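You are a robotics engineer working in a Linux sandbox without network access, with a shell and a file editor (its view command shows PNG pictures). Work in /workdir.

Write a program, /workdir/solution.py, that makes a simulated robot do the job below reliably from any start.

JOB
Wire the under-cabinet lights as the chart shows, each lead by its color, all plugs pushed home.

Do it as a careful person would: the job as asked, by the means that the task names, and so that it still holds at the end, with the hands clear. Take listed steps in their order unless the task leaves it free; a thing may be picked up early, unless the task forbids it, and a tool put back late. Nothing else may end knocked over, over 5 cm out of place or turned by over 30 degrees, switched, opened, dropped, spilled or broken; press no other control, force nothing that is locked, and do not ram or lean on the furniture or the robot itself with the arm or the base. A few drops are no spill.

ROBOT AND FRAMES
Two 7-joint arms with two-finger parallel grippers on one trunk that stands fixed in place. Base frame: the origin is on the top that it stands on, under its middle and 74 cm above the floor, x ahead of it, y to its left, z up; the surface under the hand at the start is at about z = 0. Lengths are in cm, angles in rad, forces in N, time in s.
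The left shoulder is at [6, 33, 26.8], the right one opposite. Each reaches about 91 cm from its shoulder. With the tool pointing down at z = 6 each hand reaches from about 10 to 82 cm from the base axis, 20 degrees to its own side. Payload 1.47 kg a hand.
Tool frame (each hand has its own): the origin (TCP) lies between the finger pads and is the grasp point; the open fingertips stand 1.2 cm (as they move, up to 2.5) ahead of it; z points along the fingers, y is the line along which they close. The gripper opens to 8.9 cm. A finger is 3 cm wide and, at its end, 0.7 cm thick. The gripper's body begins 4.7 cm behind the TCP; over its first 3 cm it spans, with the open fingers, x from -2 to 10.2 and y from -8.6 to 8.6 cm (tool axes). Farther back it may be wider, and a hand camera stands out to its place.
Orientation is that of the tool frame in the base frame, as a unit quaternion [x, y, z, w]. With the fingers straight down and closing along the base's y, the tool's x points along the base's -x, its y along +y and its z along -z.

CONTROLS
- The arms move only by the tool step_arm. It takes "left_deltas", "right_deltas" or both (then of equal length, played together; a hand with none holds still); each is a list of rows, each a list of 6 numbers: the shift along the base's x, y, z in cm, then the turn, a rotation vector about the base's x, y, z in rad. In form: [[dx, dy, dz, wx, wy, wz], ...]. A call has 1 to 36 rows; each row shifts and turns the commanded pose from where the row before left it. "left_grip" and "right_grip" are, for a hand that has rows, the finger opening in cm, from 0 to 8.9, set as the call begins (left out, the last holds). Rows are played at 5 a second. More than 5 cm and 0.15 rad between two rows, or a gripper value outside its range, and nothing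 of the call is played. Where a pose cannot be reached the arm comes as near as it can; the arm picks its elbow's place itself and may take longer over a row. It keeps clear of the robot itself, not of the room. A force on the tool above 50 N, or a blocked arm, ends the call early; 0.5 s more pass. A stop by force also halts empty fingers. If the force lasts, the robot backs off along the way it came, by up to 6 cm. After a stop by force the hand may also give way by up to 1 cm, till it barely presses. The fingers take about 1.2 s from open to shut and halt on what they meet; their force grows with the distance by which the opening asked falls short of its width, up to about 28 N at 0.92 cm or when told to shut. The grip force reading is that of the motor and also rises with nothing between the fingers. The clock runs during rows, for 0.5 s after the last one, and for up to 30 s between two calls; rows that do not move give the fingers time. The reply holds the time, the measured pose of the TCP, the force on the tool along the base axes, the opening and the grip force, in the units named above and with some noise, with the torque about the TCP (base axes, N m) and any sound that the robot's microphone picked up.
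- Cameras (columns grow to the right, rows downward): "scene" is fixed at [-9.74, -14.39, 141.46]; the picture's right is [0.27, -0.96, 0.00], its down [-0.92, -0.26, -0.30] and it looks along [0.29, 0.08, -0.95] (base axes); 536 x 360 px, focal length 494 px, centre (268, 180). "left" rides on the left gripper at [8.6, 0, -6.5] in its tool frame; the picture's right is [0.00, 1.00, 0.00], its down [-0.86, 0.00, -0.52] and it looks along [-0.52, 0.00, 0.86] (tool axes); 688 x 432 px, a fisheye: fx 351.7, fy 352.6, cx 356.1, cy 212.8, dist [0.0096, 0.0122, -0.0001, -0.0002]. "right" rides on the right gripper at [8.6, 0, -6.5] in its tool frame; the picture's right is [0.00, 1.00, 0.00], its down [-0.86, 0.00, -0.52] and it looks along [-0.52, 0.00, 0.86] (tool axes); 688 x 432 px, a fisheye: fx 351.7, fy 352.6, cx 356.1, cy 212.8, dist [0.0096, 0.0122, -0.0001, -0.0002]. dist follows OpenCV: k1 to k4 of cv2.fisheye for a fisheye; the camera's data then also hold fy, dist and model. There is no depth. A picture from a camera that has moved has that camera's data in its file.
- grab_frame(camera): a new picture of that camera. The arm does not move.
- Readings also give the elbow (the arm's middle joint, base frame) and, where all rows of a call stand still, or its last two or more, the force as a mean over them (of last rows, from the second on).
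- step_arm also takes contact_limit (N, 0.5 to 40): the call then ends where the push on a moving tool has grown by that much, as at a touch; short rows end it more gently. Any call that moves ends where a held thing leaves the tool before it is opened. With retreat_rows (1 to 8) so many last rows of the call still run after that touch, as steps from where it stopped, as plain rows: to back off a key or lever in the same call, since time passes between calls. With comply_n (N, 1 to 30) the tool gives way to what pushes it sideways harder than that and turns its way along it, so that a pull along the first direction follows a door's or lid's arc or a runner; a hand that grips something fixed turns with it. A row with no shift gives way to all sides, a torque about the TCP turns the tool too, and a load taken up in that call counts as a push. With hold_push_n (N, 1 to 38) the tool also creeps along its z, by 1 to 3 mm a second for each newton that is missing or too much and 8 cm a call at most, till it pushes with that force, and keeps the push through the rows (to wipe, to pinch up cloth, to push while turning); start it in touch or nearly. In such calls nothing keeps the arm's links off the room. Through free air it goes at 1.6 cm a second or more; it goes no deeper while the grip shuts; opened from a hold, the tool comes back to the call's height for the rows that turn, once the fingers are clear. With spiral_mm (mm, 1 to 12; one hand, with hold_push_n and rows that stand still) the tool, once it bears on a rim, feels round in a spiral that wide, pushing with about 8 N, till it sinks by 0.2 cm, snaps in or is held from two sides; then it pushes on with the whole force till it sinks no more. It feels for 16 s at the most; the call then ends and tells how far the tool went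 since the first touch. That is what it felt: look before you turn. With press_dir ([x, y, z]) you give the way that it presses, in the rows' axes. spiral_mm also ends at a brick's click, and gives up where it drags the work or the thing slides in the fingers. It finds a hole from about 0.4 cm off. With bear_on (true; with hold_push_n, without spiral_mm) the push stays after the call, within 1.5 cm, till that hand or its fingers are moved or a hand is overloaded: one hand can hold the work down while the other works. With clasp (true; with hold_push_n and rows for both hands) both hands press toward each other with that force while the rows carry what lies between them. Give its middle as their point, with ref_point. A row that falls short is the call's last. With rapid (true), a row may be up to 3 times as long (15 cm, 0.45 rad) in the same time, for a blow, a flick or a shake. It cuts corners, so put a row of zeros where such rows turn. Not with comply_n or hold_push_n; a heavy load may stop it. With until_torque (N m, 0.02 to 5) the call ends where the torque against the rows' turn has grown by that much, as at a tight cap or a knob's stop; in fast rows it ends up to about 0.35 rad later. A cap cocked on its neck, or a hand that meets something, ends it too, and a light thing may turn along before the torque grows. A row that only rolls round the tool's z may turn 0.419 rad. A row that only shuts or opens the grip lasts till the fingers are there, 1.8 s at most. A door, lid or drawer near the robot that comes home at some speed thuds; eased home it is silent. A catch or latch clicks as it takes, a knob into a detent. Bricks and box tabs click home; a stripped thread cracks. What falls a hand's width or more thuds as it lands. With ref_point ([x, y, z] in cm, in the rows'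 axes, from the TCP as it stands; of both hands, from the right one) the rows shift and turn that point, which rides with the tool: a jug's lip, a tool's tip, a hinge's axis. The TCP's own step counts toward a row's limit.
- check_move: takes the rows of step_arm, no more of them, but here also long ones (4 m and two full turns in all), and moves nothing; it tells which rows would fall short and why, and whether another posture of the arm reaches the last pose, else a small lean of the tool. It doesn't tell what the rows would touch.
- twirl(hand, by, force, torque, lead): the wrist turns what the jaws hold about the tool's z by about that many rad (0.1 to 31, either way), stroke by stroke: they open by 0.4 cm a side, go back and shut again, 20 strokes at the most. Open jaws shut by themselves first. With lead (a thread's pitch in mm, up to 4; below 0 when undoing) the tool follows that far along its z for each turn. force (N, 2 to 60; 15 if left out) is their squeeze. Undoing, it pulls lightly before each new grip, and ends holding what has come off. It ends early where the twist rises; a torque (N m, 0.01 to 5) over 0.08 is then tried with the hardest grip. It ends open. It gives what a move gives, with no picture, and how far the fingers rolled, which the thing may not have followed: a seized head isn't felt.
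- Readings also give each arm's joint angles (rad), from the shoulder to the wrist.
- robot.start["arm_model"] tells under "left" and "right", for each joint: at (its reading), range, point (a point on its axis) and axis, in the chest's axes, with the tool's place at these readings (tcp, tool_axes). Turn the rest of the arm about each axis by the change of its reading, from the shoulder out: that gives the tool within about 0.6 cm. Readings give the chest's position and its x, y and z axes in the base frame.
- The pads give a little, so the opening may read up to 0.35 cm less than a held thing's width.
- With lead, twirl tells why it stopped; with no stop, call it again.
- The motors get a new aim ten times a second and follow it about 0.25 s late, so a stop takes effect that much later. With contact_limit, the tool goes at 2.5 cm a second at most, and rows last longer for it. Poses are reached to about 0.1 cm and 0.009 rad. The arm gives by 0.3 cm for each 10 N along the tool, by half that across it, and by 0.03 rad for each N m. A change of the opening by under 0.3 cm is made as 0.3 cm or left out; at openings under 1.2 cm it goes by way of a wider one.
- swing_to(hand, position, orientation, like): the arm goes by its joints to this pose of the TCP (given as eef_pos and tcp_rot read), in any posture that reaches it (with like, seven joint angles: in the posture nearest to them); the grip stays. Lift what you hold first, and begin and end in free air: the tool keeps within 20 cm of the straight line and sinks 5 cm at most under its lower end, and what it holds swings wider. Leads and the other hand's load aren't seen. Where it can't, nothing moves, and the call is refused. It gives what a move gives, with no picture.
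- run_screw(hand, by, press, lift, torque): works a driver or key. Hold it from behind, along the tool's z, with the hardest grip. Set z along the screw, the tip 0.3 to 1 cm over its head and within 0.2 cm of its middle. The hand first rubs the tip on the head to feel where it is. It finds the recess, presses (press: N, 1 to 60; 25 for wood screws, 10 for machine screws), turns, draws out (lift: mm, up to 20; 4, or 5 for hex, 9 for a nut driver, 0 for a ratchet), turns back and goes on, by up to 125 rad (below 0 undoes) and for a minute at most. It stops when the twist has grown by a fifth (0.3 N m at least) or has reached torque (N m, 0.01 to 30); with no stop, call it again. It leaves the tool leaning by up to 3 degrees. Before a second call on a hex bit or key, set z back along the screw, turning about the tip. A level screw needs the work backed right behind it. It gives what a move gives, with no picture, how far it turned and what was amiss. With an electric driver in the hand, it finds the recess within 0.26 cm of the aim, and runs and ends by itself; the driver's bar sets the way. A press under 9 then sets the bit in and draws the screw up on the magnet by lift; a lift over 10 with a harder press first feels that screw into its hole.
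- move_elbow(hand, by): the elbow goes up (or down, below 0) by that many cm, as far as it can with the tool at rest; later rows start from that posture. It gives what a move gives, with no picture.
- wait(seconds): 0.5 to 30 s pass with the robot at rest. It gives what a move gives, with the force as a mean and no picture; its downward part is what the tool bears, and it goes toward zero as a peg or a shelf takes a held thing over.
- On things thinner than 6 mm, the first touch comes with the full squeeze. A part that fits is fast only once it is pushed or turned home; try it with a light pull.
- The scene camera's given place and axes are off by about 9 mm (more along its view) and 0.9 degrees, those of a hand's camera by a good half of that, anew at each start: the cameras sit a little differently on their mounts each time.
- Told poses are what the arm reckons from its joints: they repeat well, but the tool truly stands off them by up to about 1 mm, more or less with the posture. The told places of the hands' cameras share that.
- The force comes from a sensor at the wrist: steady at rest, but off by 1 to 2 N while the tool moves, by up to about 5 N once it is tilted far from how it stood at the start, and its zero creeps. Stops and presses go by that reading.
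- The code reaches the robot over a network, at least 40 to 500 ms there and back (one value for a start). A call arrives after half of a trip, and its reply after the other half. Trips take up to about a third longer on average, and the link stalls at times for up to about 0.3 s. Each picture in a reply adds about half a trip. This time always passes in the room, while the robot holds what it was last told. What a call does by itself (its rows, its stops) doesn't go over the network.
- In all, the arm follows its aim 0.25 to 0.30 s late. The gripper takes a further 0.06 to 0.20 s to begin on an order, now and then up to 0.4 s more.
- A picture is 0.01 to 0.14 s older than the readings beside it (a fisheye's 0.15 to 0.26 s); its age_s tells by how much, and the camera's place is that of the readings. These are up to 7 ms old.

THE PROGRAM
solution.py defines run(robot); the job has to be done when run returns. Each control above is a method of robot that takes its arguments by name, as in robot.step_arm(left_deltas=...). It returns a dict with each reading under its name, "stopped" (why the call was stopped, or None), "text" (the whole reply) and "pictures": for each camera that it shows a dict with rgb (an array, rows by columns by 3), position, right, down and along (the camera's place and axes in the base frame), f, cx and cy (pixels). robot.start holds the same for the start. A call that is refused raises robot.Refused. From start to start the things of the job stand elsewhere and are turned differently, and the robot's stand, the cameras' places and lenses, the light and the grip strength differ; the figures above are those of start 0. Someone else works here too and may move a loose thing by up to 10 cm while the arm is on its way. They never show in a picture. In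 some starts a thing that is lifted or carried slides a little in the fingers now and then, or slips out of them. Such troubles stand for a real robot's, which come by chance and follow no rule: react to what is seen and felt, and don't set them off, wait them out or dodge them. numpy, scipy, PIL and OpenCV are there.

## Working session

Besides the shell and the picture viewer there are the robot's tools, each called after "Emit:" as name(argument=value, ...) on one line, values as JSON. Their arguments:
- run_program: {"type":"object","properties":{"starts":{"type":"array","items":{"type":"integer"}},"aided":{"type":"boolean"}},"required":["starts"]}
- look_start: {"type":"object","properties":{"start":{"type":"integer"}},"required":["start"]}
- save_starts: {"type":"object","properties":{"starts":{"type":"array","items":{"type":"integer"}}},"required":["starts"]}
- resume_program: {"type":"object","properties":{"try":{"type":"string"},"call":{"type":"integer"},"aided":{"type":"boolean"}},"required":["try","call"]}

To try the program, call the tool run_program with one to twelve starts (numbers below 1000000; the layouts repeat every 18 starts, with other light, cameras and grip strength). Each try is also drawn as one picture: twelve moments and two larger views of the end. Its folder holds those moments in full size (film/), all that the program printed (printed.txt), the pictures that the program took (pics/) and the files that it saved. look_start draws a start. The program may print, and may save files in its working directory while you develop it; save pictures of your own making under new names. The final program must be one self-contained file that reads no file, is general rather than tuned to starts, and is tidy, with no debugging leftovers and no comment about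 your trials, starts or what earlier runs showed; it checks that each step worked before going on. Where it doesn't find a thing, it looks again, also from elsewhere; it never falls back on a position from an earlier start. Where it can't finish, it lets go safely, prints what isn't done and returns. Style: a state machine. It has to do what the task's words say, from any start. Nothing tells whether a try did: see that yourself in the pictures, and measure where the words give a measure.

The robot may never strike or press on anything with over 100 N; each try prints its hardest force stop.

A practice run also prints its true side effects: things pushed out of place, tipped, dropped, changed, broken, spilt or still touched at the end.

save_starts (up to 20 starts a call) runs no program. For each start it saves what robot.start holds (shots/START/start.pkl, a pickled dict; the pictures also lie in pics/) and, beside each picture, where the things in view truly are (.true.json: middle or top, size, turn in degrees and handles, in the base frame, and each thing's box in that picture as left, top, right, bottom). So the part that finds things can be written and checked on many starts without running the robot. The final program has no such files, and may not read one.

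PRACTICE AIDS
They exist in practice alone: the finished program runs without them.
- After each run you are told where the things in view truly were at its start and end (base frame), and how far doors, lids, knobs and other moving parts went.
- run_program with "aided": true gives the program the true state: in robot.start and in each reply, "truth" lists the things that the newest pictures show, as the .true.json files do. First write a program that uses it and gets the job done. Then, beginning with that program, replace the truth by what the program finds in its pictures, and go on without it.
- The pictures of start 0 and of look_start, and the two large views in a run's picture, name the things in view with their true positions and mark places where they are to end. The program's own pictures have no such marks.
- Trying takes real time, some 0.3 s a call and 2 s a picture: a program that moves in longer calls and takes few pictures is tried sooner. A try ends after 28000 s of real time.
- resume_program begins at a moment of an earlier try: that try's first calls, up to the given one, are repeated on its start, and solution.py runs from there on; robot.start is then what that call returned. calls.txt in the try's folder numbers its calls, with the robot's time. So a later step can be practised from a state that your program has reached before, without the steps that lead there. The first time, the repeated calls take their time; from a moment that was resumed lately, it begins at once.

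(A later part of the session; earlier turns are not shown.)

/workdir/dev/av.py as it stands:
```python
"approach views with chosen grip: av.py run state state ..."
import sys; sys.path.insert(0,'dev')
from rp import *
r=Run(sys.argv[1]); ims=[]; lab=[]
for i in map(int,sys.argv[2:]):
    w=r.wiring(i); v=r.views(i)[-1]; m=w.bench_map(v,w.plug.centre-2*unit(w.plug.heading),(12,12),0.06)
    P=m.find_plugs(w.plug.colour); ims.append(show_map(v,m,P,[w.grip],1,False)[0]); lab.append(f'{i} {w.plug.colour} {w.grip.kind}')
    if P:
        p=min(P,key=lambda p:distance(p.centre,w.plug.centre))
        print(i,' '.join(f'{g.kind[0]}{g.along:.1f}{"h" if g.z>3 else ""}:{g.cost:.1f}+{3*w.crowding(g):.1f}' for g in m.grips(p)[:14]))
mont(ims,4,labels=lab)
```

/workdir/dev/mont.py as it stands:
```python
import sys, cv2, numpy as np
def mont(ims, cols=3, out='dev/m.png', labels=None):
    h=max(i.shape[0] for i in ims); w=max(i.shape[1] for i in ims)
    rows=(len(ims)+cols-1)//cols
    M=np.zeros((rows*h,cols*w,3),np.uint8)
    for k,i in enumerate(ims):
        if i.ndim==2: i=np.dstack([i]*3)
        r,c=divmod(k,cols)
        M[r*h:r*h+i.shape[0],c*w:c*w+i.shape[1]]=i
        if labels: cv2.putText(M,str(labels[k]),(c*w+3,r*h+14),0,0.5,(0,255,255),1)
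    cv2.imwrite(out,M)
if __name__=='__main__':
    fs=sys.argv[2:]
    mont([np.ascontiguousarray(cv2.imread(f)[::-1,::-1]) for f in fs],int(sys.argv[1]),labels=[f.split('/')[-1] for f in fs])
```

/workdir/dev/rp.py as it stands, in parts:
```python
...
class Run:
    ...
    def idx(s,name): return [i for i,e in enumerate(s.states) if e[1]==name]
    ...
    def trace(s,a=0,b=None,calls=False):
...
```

View /workdir/dev/m.png

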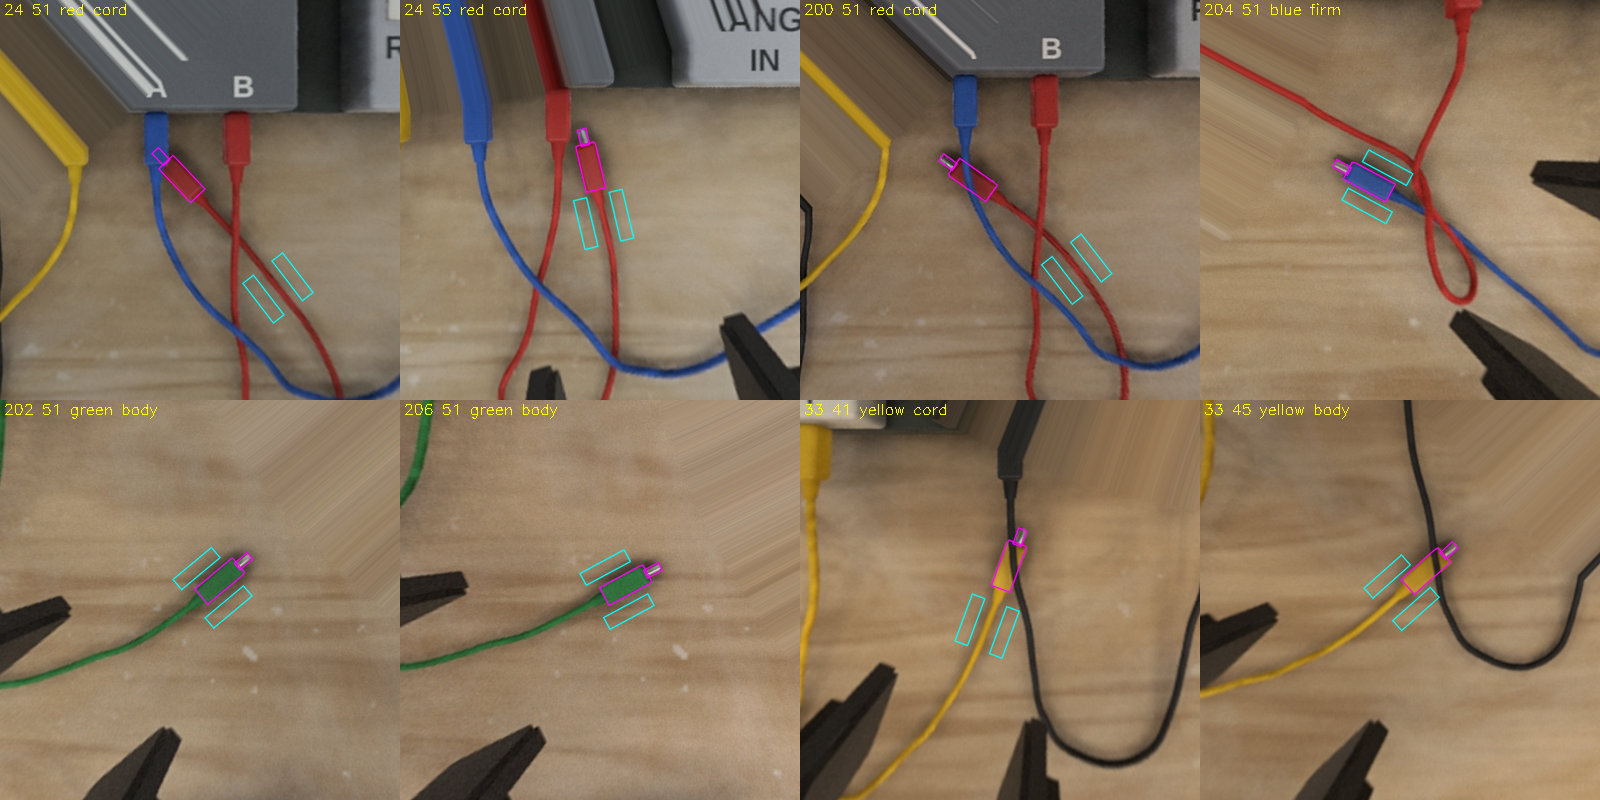

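```bash
cd /workdir && python - <<'EOF'
import sys; sys.path.insert(0,'dev')
from rp import *
r=Run('020_start210'); r.trace(62,66,True)
for n in range(282,292): print(n,[(t['centre'],t['yaw'],t['tilt']) for t in r.calls[n][4].get('truth') or [] if t['name']=='red plug' and t['centre'][1]<-4])
print(Run('020_start218').idx('approach')[14:])
EOF
python dev/av.py 020_start218 92 95 104 125 137 155 159 164 | cut -c1-330
```

```text
62 approach [272-274] grasp left blue [31.2  -5.75] h0.64 sc1.08 ->y5.9 firm -1.4 z2.70 c0.45
      273 674.5 [28.36, -7.98, 10.42] gap 4.52 F [0.1, -0.4, -0.2]  
63 grasp [274-279] carry 
      275 677.6 [28.35, -7.96, 10.42] gap 1.84 F [0.0, -0.5, -0.3]  
      276 680.7 [30.16, -6.58, 6.58] gap 1.84 F [-0.1, -0.5, 0.0]  
      277 682.2 [30.22, -6.63, 6.46] gap 1.84 F [0.0, -0.1, -0.4]  
      278 685.5 [30.2, -6.64, 2.68] gap 1.84 F [-0.1, -0.5, -0.2]  
      279 687.8 [30.19, -6.65, 2.68] gap 1.24 F [0.1, -0.1, -0.1]  
64 carry [279-282] push_home 
      280 691.3 [30.25, -6.57, 7.99] gap 1.24 F [0.0, -0.4, -0.8]  
      281 698.1 [35.66, 5.82, 7.93] gap 1.24 F [-0.5, -1.1, -0.5]  
65 push_home [282-289] survey 
      283 701.0 [36.1, 5.92, 5.65] gap 1.24 F [-0.2, -0.5, -0.3]  
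      284 703.1 [38.07, 5.95, 5.56] gap 1.24 F [-0.4, -1.1, -0.4]  
      285 709.0 [39.69, 5.9, 5.53] gap 1.24 F [-1.2, -0.7, -0.7] stopped in row 26 (left hand): the force on the tool changed snap
      286 711.2 [39.67, 5.9, 5.53] gap 2.4 F [-0.9, -0.2, -0.4]  
      287 713.5 [39.71, 5.93, 8.03] gap 2.44 F [-0.3, -0.4, -0.6]  
      288 715.8 [39.7, 5.93, 8.01] gap 4.48 F [-0.6, -0.5, -0.6]  
      289 718.3 [39.59, 5.91, 11.0] gap 4.48 F [-0.7, -1.3, -1.3]  
282 [([41.1, -7.9, 3.2], -92.0, 90)]
283 [([41.1, -7.9, 3.2], -92.0, 90)]
284 [([41.1, -7.9, 3.2], -92.0, 90)]
285 [([41.1, -7.9, 3.2], -93.0, 90)]
286 [([41.1, -7.9, 3.2], -93.0, 90)]
287 [([41.1, -7.9, 3.2], -93.0, 90)]
288 [([41.1, -7.9, 3.2], -93.0, 90)]
289 [([41.1, -7.9, 3.2], -95.0, 89)]
290 [([41.0, -7.9, 3.2], -93.0, 90)]
291 [([41.0, -7.9, 3.2], -93.0, 90)]
[72, 77, 82, 87, 92, 95, 98, 101, 104, 107, 110, 113, 116, 119, 122, 125, 128, 131, 134, 137, 140, 143, 146, 149, 152, 155, 159, 164]
92 f-0.6:23.7+2.5 f-0.6:19.7+1.9 f-1.0:19.7+3.0 f-1.4:19.2+3.8 f-0.3:19.1+0.9 f-0.7h:15.5+2.2 b-2.0:19.3+4.2 b0.4:17.7+0.0 b1.2:13.8+0.0 b2.0:8.7+0.0 b-1.8h:16.9+4.2 b1.8h:3.7+0.0 c-3.3:18.3+2.7 c-3.8:18.0+1.3
95 f-0.6:24.6+2.5 f-0.6:20.6+1.9 f-1.0:22.4+3.3 f-1.4:23.6+4.5 f-0.3:19.8+0.9 f-0.7h:16.0+2.3 b-2.0:25.4+5.2 b0.4:17.4+0.0 b1.2:13.1+0.0 b2.0:8.3+0.0 b-1.8h:19.1+5.2 b1.8h:3.7+0.0 c-3.3:21.8+3.3 c-3.8:22.8+1.9
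104 f-0.6:24.7+0.6 f-0.6:20.7+0.3 f-1.0:21.8+1.3 f-1.4:22.9+2.7 f-0.3:19.5+0.0 f-0.7h:15.0+0.5 b-2.0:23.7+4.2 b0.4:16.6+0.0 b1.2:11.9+0.0 b2.0:7.2+0.6 b-1.8h:19.8+3.8 b1.8h:2.7+0.2 c-3.3:19.5+3.3 c-3.8:18.8+2.8
125 f-0.6:21.9+11.3 f-0.6:19.2+9.7 f-1.0:18.8+10.8 f-1.4:19.5+10.6 f-0.3:20.1+8.1 f-0.7h:11.7+10.1 b-2.0:20.7+9.1 b0.4:20.3+4.4 b1.2:16.0+1.6 b2.0:11.3+0.2 b-1.8h:6.9+9.7 b1.8h:11.0+0.4 c-3.3:16.1+3.5 c-3.8:15.4+1.1
137 f-0.6:16.2+8.9 f-0.6:14.7+7.4 f-1.0:13.5+8.8 f-1.4:13.0+9.1 f-0.3:16.2+5.9 f-0.7h:7.6+7.9 b-2.0:12.2+8.3 b0.4:21.7+2.7 b1.2:22.2+0.6 b2.0:17.8+0.0 b-1.8h:2.7+8.7 b1.8h:14.7+0.0 c-3.3:10.3+3.4 c-3.8:11.0+1.0
155 f-0.6:14.6+8.3 f-0.6:13.6+6.9 f-1.0:12.0+8.4 f-1.4:11.0+8.9 f-0.3:15.4+5.3 f-0.7h:6.2+7.3 b-2.0:10.7+8.3 b0.4:21.2+2.2 b1.2:24.6+0.3 b2.0:21.7+0.0 b-1.8h:1.8+8.6 b1.8h:16.9+0.0 c-3.3:9.7+3.3 c-3.8:10.6+0.9
159 f-0.6:6.4+0.0 f-0.6:6.5+0.0 f-1.0:6.1+0.0 f-1.4:5.4+0.0 f-0.3:6.9+0.0 f-0.7h:0.7+0.0 b-2.0:4.6+0.0 b0.4:7.8+0.0 b1.2:6.7+0.0 b2.0:4.5+2.5 b-1.8h:1.6+0.0 b1.8h:1.6+1.6 c-3.3:4.1+6.0 c-3.8:3.3+9.1
164 f-0.6:0.0+0.0 f-0.6:0.1+0.0 f-1.0:0.2+0.0 f-1.4:0.4+0.0 f-0.3:0.5+0.0 f-0.7h:0.6+0.0 b-2.0:1.2+0.0 b0.4:2.5+0.0 b1.2:2.9+0.0 b2.0:2.9+0.0 b-1.8h:1.5+0.0 b1.8h:1.5+0.0 c-3.3:1.7+0.0 c-3.8:1.8+0.0
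```

View /workdir/dev/m.png

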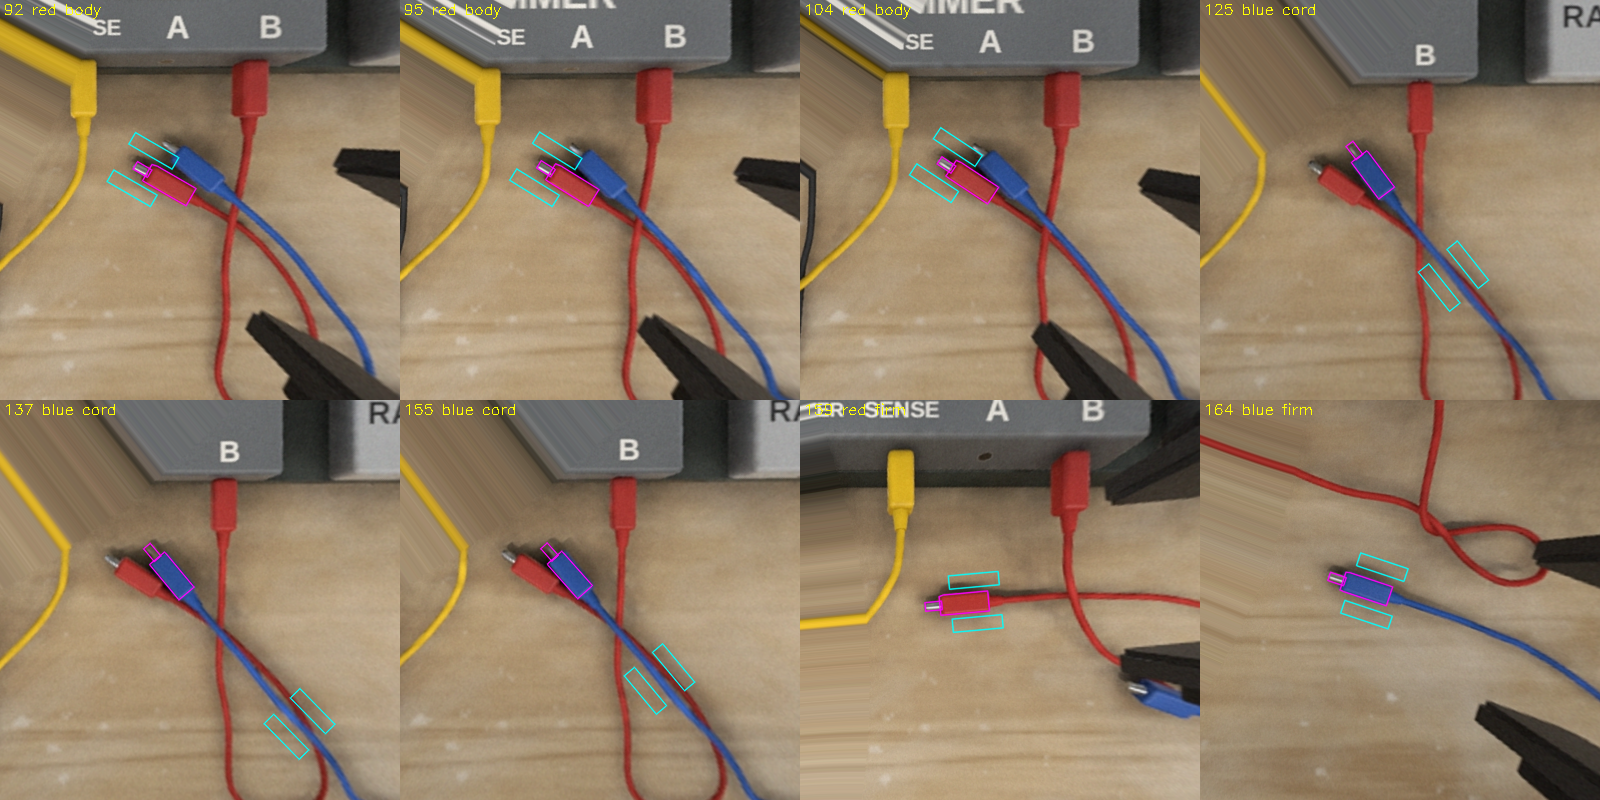

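```bash
cd /workdir && wc -l dev/main.py && sed -n 1,420p dev/main.py
```

```text
1302 dev/main.py
"""Wire the under-cabinet lights as the chart shows.

The hands find the board, calibrate their cameras on it, read the chart and locate the sockets.
Then plug after plug is picked from the bench, checked in the fingers and pushed home. A plug that
cannot be gripped where it lies is first pulled into the open. At the end every socket is inspected.

Lengths are in cm, angles in rad, all in the base frame. The "heading" of a hand is the direction of
its x axis (the camera's side) seen from above; a plug is held with its pin along the heading.
"""
from collections import Counter
from copy import copy
from dataclasses import dataclass, replace
from itertools import combinations, product

import cv2
import numpy as np
from scipy.optimize import least_squares
from scipy.spatial import ConvexHull
from scipy.spatial.transform import Rotation

# The robot.
SIDE = {'left': 1, 'right': -1}
OTHER_HAND = {'left': 'right', 'right': 'left'}
SHOULDER = {'left': np.array([6.0, 33.0]), 'right': np.array([6.0, -33.0])}
ELBOW_UP = [0.0, -0.5, 0.0, 2.4, 0.0, 1.2, 0.0]
FINGERS_DOWN = Rotation.from_quat([1, 0, 0, 0])
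CAMERA_MOUNT = np.array([8.6, 0.0, -6.5])
CAMERA_TILT = 0.542
WRIST_LENGTH = 25.0
WRIST_RANGE = 2.6           # how far the heading may turn from the line shoulder - wrist
SHOULDER_Z = 26.8
REACH = (21.5, 68.0)        # from the shoulder to the wrist
FINGERTIP = 2.5             # ahead of the TCP while the fingers are nearly shut
FINGER_HALF_WIDTH = 1.5
FINGER_THICKNESS = 0.8
KNUCKLE_THICKNESS = 1.7     # of a finger at the height of the sockets, with its tip on the bench
OPEN_TIP_CORNER = (0.75, 1.02)      # of a wide open finger: how far outside its pad, and ahead of the TCP
UP = np.array([0.0, 0.0, 1.0])

# The plugs, measured from the middle of the body.
BODY_HALF = 1.3
PLUG_RADIUS = 0.6
PIN_TIP = 2.3
SLEEVE_END = -2.3
CORD_REACH = 30.0
RIM_RADIUS = 0.39           # of the bright ring round a socket's hole

# Handling.
WIDE_OPEN = 8.9
OPENING = 2.2
GRIP_Z = FINGERTIP + 0.2
HIGH_GRIP_Z = FINGERTIP + 0.55   # passes over cords that lie beside the plug
CARRY_Z = 8.0
TOUCH_FORCE = 5.0
PUSH_FORCE = 25.0
AIM_HIGH = 0.07             # a pin that meets the hole's upper rim slides in, on the lower rim it digs in
PULL_FORCE = 22.0           # the most with which a plug is drawn out of a socket
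MAX_ROUNDS = 60
PLUG_SCORE = 0.55           # the least match of a plug's outline; a perfect one is 1.45
HOLD_SCORE = 0.4            # the least agreement of a held plug's outline with its colour; a perfect one is 0.8
CLUTTER_COST = 6.0          # for each cm2 of other things under the fingers
PLUG_GRIPS = (              # kind, place along the plug, opening, height, cost
    ('firm', -0.6, OPENING, GRIP_Z, 0.0), ('firm', -0.6, 1.8, GRIP_Z, 0.1), ('firm', -1.0, 1.8, GRIP_Z, 0.2),
    ('firm', -1.4, 1.8, GRIP_Z, 0.4), ('firm', -0.3, 1.8, GRIP_Z, 0.5), ('firm', -0.7, 1.8, HIGH_GRIP_Z, 0.6),
    ('body', -2.0, 1.8, GRIP_Z, 1.2), ('body', 0.4, 1.8, GRIP_Z, 1.2), ('body', 1.2, 1.8, GRIP_Z, 1.25),
    ('body', 2.0, 1.8, GRIP_Z, 1.3), ('body', -1.8, 1.8, HIGH_GRIP_Z, 1.5), ('body', 1.8, 1.8, HIGH_GRIP_Z, 1.5))
CALIBRATION_VIEWS = (       # distance, turn of the hand, tilt, roll
    (30, 1.2, 0.15, 0.0), (28, 0.0, 0.3, 0.0), (27, 0.4, 0.6, 0.3), (30, 0.8, 0.15, -0.35),
    (26, 1.5, 0.65, 0.0), (30, 2.0, 0.2, 0.35), (28, 2.4, 0.6, -0.2))

# Colours: a lead's log(r/g), log(b/g) against the bench, and what an ink absorbs of r, g, b.
LEAD_CHROMA = {'yellow': (0.07, -1.2), 'red': (1.0, 0.1), 'blue': (-0.62, 0.81), 'green': (-0.93, -0.38)}
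INKS = {'yellow': (0.1, 0.25, 1.0), 'red': (0.15, 1.0, 1.0), 'blue': (1.0, 0.7, 0.2),
        'green': (1.0, 0.35, 0.8), 'black': (1.0, 1.0, 1.0)}


# ---------------------------------------------------------------- geometry

def unit(angle):
    return np.array([np.cos(angle), np.sin(angle)])


def angle_of(vector):
    return float(np.arctan2(vector[1], vector[0]))


def wrap(angle):
    return (angle + np.pi) % (2 * np.pi) - np.pi


def distance(a, b):
    return float(np.linalg.norm(np.subtract(a, b)))


def distance_to_segment(point, a, b):
    share = np.clip((point - a) @ (b - a) / max((b - a) @ (b - a), 1e-9), 0, 1)
    return distance(point, a + share * (b - a))


def rectangle(centre, heading, back, front, half_width):
    """The corners of a rectangle that lies along heading."""
    local = np.array([[back, -half_width], [front, -half_width], [front, half_width], [back, half_width]])
    return centre + local @ np.array([unit(heading), unit(heading + np.pi / 2)])


def prism(outline, low, high):
    return np.array([[*corner, z] for corner in outline for z in (low, high)])


def disc(radius):
    size = 2 * int(round(radius)) + 1
    return cv2.getStructuringElement(cv2.MORPH_ELLIPSE, (size, size))


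def fill_hull(image, pixels):
    hull = cv2.convexHull(np.round(np.clip(pixels, -9000, 9000) * 16).astype(np.int32))
    return cv2.fillConvexPoly(image, hull, 1, shift=4)


@dataclass
class Pose:
    """A pose of the TCP; without pitch and roll the fingers point straight down."""
    pos: np.ndarray
    heading: float
    pitch: float = 0.0
    roll: float = 0.0

    @property
    def rot(self):
        return Rotation.from_euler('ZYX', [self.heading, self.pitch, self.roll]) * FINGERS_DOWN

    def at_height(self, z):
        return replace(self, pos=np.r_[self.pos[:2], z])

    def advanced(self, by):
        return replace(self, pos=self.pos + by * np.r_[unit(self.heading), 0.0])

    def azimuth(self, hand):
        wrist = self.pos - self.rot.apply([0, 0, WRIST_LENGTH])
        return angle_of(wrist[:2] - SHOULDER[hand])

    def twist(self, hand):
        return wrap(self.heading - self.azimuth(hand))


def camera_on(target, away, heading, tilt, roll=0.0):
    """The pose from which a hand's camera looks at target, leaning by tilt from straight down."""
    pose = Pose(target, heading, tilt - CAMERA_TILT, roll)
    axis = np.array([-np.sin(CAMERA_TILT), 0.0, np.cos(CAMERA_TILT)])
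    return replace(pose, pos=target - pose.rot.apply(CAMERA_MOUNT + away * axis))


def can_reach(hand, point, heading):
    arm = point - SHOULDER[hand]
    return REACH[0] < np.linalg.norm(arm) < REACH[1] and abs(wrap(heading - angle_of(arm))) < WRIST_RANGE


@dataclass
class Board:
    """The board's front: its middle, the direction into the sockets, and its length."""
    middle: np.ndarray
    heading: float
    length: float

    def point(self, depth, left, z):
        """Base coordinates of points so far behind the front and to the left of its middle."""
        depth, left, z = (a[..., None] for a in np.broadcast_arrays(depth, left, z))
        flat = self.middle + depth * unit(self.heading) + left * unit(self.heading + np.pi / 2)
        return np.concatenate([flat, z], -1)

    def depth(self, point):
        return (point[..., :2] - self.middle) @ unit(self.heading)

    def left(self, point):
        return (point[..., :2] - self.middle) @ unit(self.heading + np.pi / 2)

    def outline(self):
        return rectangle(self.middle, self.heading, -0.3, 25.0, self.length / 2 + 2)


@dataclass(eq=False)
class Socket:
    pos: np.ndarray
    heading: float
    colour: str
    filled: bool = False
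    snapped: bool = False   # its plug was heard going home
    jolts: int = 0          # the count of jolts when its plug was last pushed
    presses: int = 0        # how often its plug was pressed again

    def plug_centre(self):
        return self.pos[:2] - BODY_HALF * unit(self.heading)

    def plug_outline(self, cord=0.0):
        return rectangle(self.plug_centre(), self.heading, SLEEVE_END - cord, BODY_HALF, PLUG_RADIUS + 0.2)


@dataclass(eq=False)
class Plug:
    colour: str
    centre: np.ndarray
    heading: float
    score: float
    map: 'BenchMap'


@dataclass
class Grip:
    """Where to take a lead: 'firm' on the plug and fit for pushing, 'body' on the plug, or 'cord'."""
    kind: str
    point: np.ndarray
    heading: float
    along: float            # from the plug's middle towards its pin
    opening: float
    z: float
    cost: float             # how poor a choice it is
    flip: float = 0.0       # pi where the hand faces against the plug

    def pose(self):
        return Pose(np.r_[self.point, self.z], self.heading + self.flip)

    def hold(self):
        return Hold(np.array([-self.along, 0.0, self.z - PLUG_RADIUS]))


@dataclass
class Hold:
    """How a plug sits in the fingers: its middle in the tool frame, and how far its nose dips."""
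    centre: np.ndarray
    dip: float = 0.0

    def pose(self, tip, heading):
        """The hand's pose that holds the plug level with the tip of its pin at this point."""
        pose = Pose(tip, heading, -self.dip)
        return replace(pose, pos=tip - pose.rot.apply(self.centre + PIN_TIP * np.insert(unit(self.dip), 1, 0.0)))

    def fit_for_pushing(self):
        """Whether the fingers hold enough of the plug, and stay off the board when it is home."""
        edge = np.array([[FINGER_HALF_WIDTH, FINGERTIP], [FINGER_HALF_WIDTH, self.centre[2] - 1.5]])
        ahead = (edge - self.centre[[0, 2]]) @ unit(self.dip)
        return -0.4 < ahead.max() < BODY_HALF - 0.05 and 0.8 < self.centre[2] < FINGERTIP + 0.15 and self.dip < 0.55


# ---------------------------------------------------------------- camera and arms

class View:
    """A fisheye picture with its camera. A mount is a shift and a turn in the camera's own axes."""

    def __init__(self, picture, tool, gap, mount):
        self.rgb = np.ascontiguousarray(picture['rgb'])
        u, _, v = np.linalg.svd(np.array([picture['right'], picture['down'], picture['along']], float).T)
        self.told_axes, self.told_eye = u @ v, np.array(picture['position'], float)
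        self.focal = np.array([picture['f'], picture['fy']])
        self.middle = np.array([picture['cx'], picture['cy']])
        self.lens = np.r_[np.array(picture['dist'])[::-1], 1.0]
        self.set_mount(np.zeros(6) if mount is None else mount)
        self.tool, self.gap = tool, gap
        self.clear = self.unobstructed(40 if mount is None else 3)

    def set_mount(self, mount):
        self.eye = self.told_eye + self.told_axes @ mount[:3]
        self.axes = self.told_axes @ Rotation.from_rotvec(mount[3:]).as_matrix()

    def project(self, points):
        local = (points - self.eye) @ self.axes
        radius = np.hypot(local[..., 0], local[..., 1]) + 1e-12
        angle = np.arctan2(radius, local[..., 2])
        scale = angle * np.polyval(self.lens, angle ** 2) / radius
        return local[..., :2] * scale[..., None] * self.focal + self.middle

    def rays(self, pixels):
        """The directions of pixels in the camera's own axes."""
        flat = (pixels - self.middle) / self.focal
        angle = radius = np.linalg.norm(flat, axis=-1) + 1e-12
        for _ in range(6):
            angle = radius / np.polyval(self.lens, angle ** 2)
        return np.concatenate([flat * (np.sin(angle) / radius)[..., None], np.cos(angle)[..., None]], -1)

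    def unobstructed(self, margin):
        """The pixels that lie inside the lens's circle and are not hidden by the fingers."""
        hidden = np.zeros(self.rgb.shape[:2], np.uint8)
        parts = ((FINGERTIP, 0.8, FINGER_THICKNESS), (0.9, -1.6, 1.45), (-1.6, -4.0, 4.0))
        for side, (front, back, thickness) in product((1, -1), parts):
            corners = product((-FINGER_HALF_WIDTH, FINGER_HALF_WIDTH),
                              (side * self.gap / 2, side * (self.gap / 2 + thickness)), (front, back))
            fill_hull(hidden, self.project(self.tool.pos + self.tool.rot.apply(list(corners))))
        rows, columns = np.indices(hidden.shape)
        inside = np.hypot(columns - self.middle[0], rows - self.middle[1]) < 1.03 * self.focal[0]
        return (inside & (cv2.dilate(hidden, disc(margin)) == 0)).astype(np.uint8)

    def sample(self, points):
        """The colours at a grid of points, and which of the points are in plain view."""
        pixels = self.project(points).astype(np.float32)
        colours = cv2.remap(self.rgb, pixels, None, cv2.INTER_CUBIC, borderMode=cv2.BORDER_REPLICATE)
        return colours, cv2.remap(self.clear, pixels, None, cv2.INTER_NEAREST) > 0


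class Rig:
    """The robot with its latest readings."""

    def __init__(self, robot):
        self.robot = robot
        self.reply = robot.start
        self.mounts = {}
        self.popped = False         # a plug was heard leaving its socket
        self.jolts = 0              # touches and tugs so far; any of them may have loosened a plug

    def call(self, control, **arguments):
        self.reply = control(**arguments)
        self.popped |= self.heard('pop')
        self.jolts += self.heard('pop')

    def pose(self, hand):
        angles = (Rotation.from_quat(self.reply[f'{hand}_tcp_rot']) * FINGERS_DOWN.inv()).as_euler('ZYX')
        return Pose(np.array(self.reply[f'{hand}_eef_pos'], float), *angles)

    def gap(self, hand):
        return self.reply[f'{hand}_finger_gap']

    def force(self, hand):
        return np.array(self.reply[f'{hand}_contact_force'], float)

    def heard(self, sound):
        return sound in str(self.reply.get('heard'))

    def is_at(self, hand, goal, tolerance):
        pose = self.pose(hand)
        return distance(pose.pos, goal.pos) < tolerance and (pose.rot * goal.rot.inv()).magnitude() < tolerance / 8

    def move(self, goals, limit=None, stride=3.0, tolerance=0.3):
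        """Move hands in straight lines, turning each wrist the way that stays within its range."""
        def coordinates(hand, pose):
            return np.r_[pose.pos, pose.azimuth(hand) + pose.twist(hand), pose.pitch, pose.roll]

        ends = {hand: (coordinates(hand, self.pose(hand)), coordinates(hand, goal)) for hand, goal in goals.items()}
        count = 1 + int(max(max(distance(a[:3], b[:3]) / stride, np.abs(b - a)[3:].sum() / 0.13)
                            for a, b in ends.values()))
        rows = {}
        for hand, (a, b) in ends.items():
            poses = [Pose(c[:3], *c[3:]) for c in np.linspace(a, b, count + 1)]
            rows[hand] = [np.r_[q.pos - p.pos, (q.rot * p.rot.inv()).as_rotvec()].tolist()
                          for p, q in zip(poses, poses[1:])] + [[0.0] * 6] * 2
        options = {} if limit is None else {'contact_limit': limit}
        for first in range(0, count + 2, 36):
            self.call(self.robot.step_arm, **{f'{hand}_deltas': rows[hand][first:first + 36] for hand in rows},
                      **options)
            if self.reply['stopped'] or any(np.linalg.norm(self.force(hand)) > 1.5 * TOUCH_FORCE for hand in goals):
                self.jolts += 1
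            if self.reply['stopped']:
                return False
        return all(self.is_at(hand, goal, tolerance) for hand, goal in goals.items())

    def feel(self, hand, goal, stride=1.0):
        """Move one hand, stopping at a touch."""
        return self.move({hand: goal}, TOUCH_FORCE, stride)

    def haul(self, hand, goal):
        """Move a held lead; where it catches, go back a little so that it is slack again."""
        start = self.pose(hand)
        if self.feel(hand, goal):
            return True
        pose = self.pose(hand)
        share = 2.5 / max(distance(start.pos, pose.pos), 2.5)
        self.feel(hand, replace(pose, pos=pose.pos + share * (start.pos - pose.pos)))
        return False

    def settle(self, hand, goal):
        """Move one hand and take out the error that is left."""
        if self.feel(hand, goal) and not self.is_at(hand, goal, 0.08):
            self.feel(hand, goal)
        return self.is_at(hand, goal, 0.3)

    def swing(self, hand, goal):
        """Go to a pose in free air by the joints, ending with the elbow up."""
        like = np.array(ELBOW_UP)
        like[0], like[6] = -SIDE[hand] * goal.azimuth(hand), SIDE[hand] * goal.twist(hand)
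        try:
            self.call(self.robot.swing_to, hand=hand, position=goal.pos.tolist(),
                      orientation=goal.rot.as_quat().tolist(), like=like.tolist())
        except self.robot.Refused:
            return self.move({hand: goal}, tolerance=1.0)
        return self.is_at(hand, goal, 1.0)

    def set_grip(self, hand, opening):
        self.call(self.robot.step_arm, **{f'{hand}_deltas': [[0.0] * 6] * 5, f'{hand}_grip': opening})

    def push(self, hand, heading):
        """Push level along heading till the tool bears hard, giving way to the sides."""
        self.call(self.robot.step_arm, **{f'{hand}_deltas': [[*(0.12 * unit(heading)).tolist(), 0, 0, 0, 0]] * 36},
                  contact_limit=PUSH_FORCE, comply_n=3)

    def feel_for_hole(self, hand, heading):
        """Push level along heading, feeling round in a spiral."""
        self.call(self.robot.step_arm, **{f'{hand}_deltas': [[0.0] * 6] * 4}, hold_push_n=PUSH_FORCE,
                  spiral_mm=5, press_dir=[*unit(heading).tolist(), 0.0])

    def look(self, hand):
        picture = self.robot.grab_frame(camera=hand)['pictures'][hand]
        return View(picture, self.pose(hand), self.gap(hand), self.mounts.get(hand))


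# ---------------------------------------------------------------- finding the board, the sockets and the chart

def log_colours(rgb):
    return np.log(rgb.astype(np.float32) + 4)


def level_grid(centre, half, step, z):
    """Points on a level plane; rows run along x, columns along y."""
    x, y = np.meshgrid(*(c + np.arange(-h, h, step) for c, h in zip(centre, half)), indexing='ij')
    return np.dstack([x, y, np.full_like(x, z)])


def find_board(views):
    """The long grey and green plate that lies across the wooden bench, or None."""
    grid = level_grid((45, 0), (25, 75), 0.25, 2.0)
    plate, nearest = np.zeros(grid.shape[:2], bool), np.full(grid.shape[:2], np.inf)
    for view in views:
        rgb, seen = view.sample(grid)
        colours = cv2.GaussianBlur(log_colours(rgb), (0, 0), 1.0)
```

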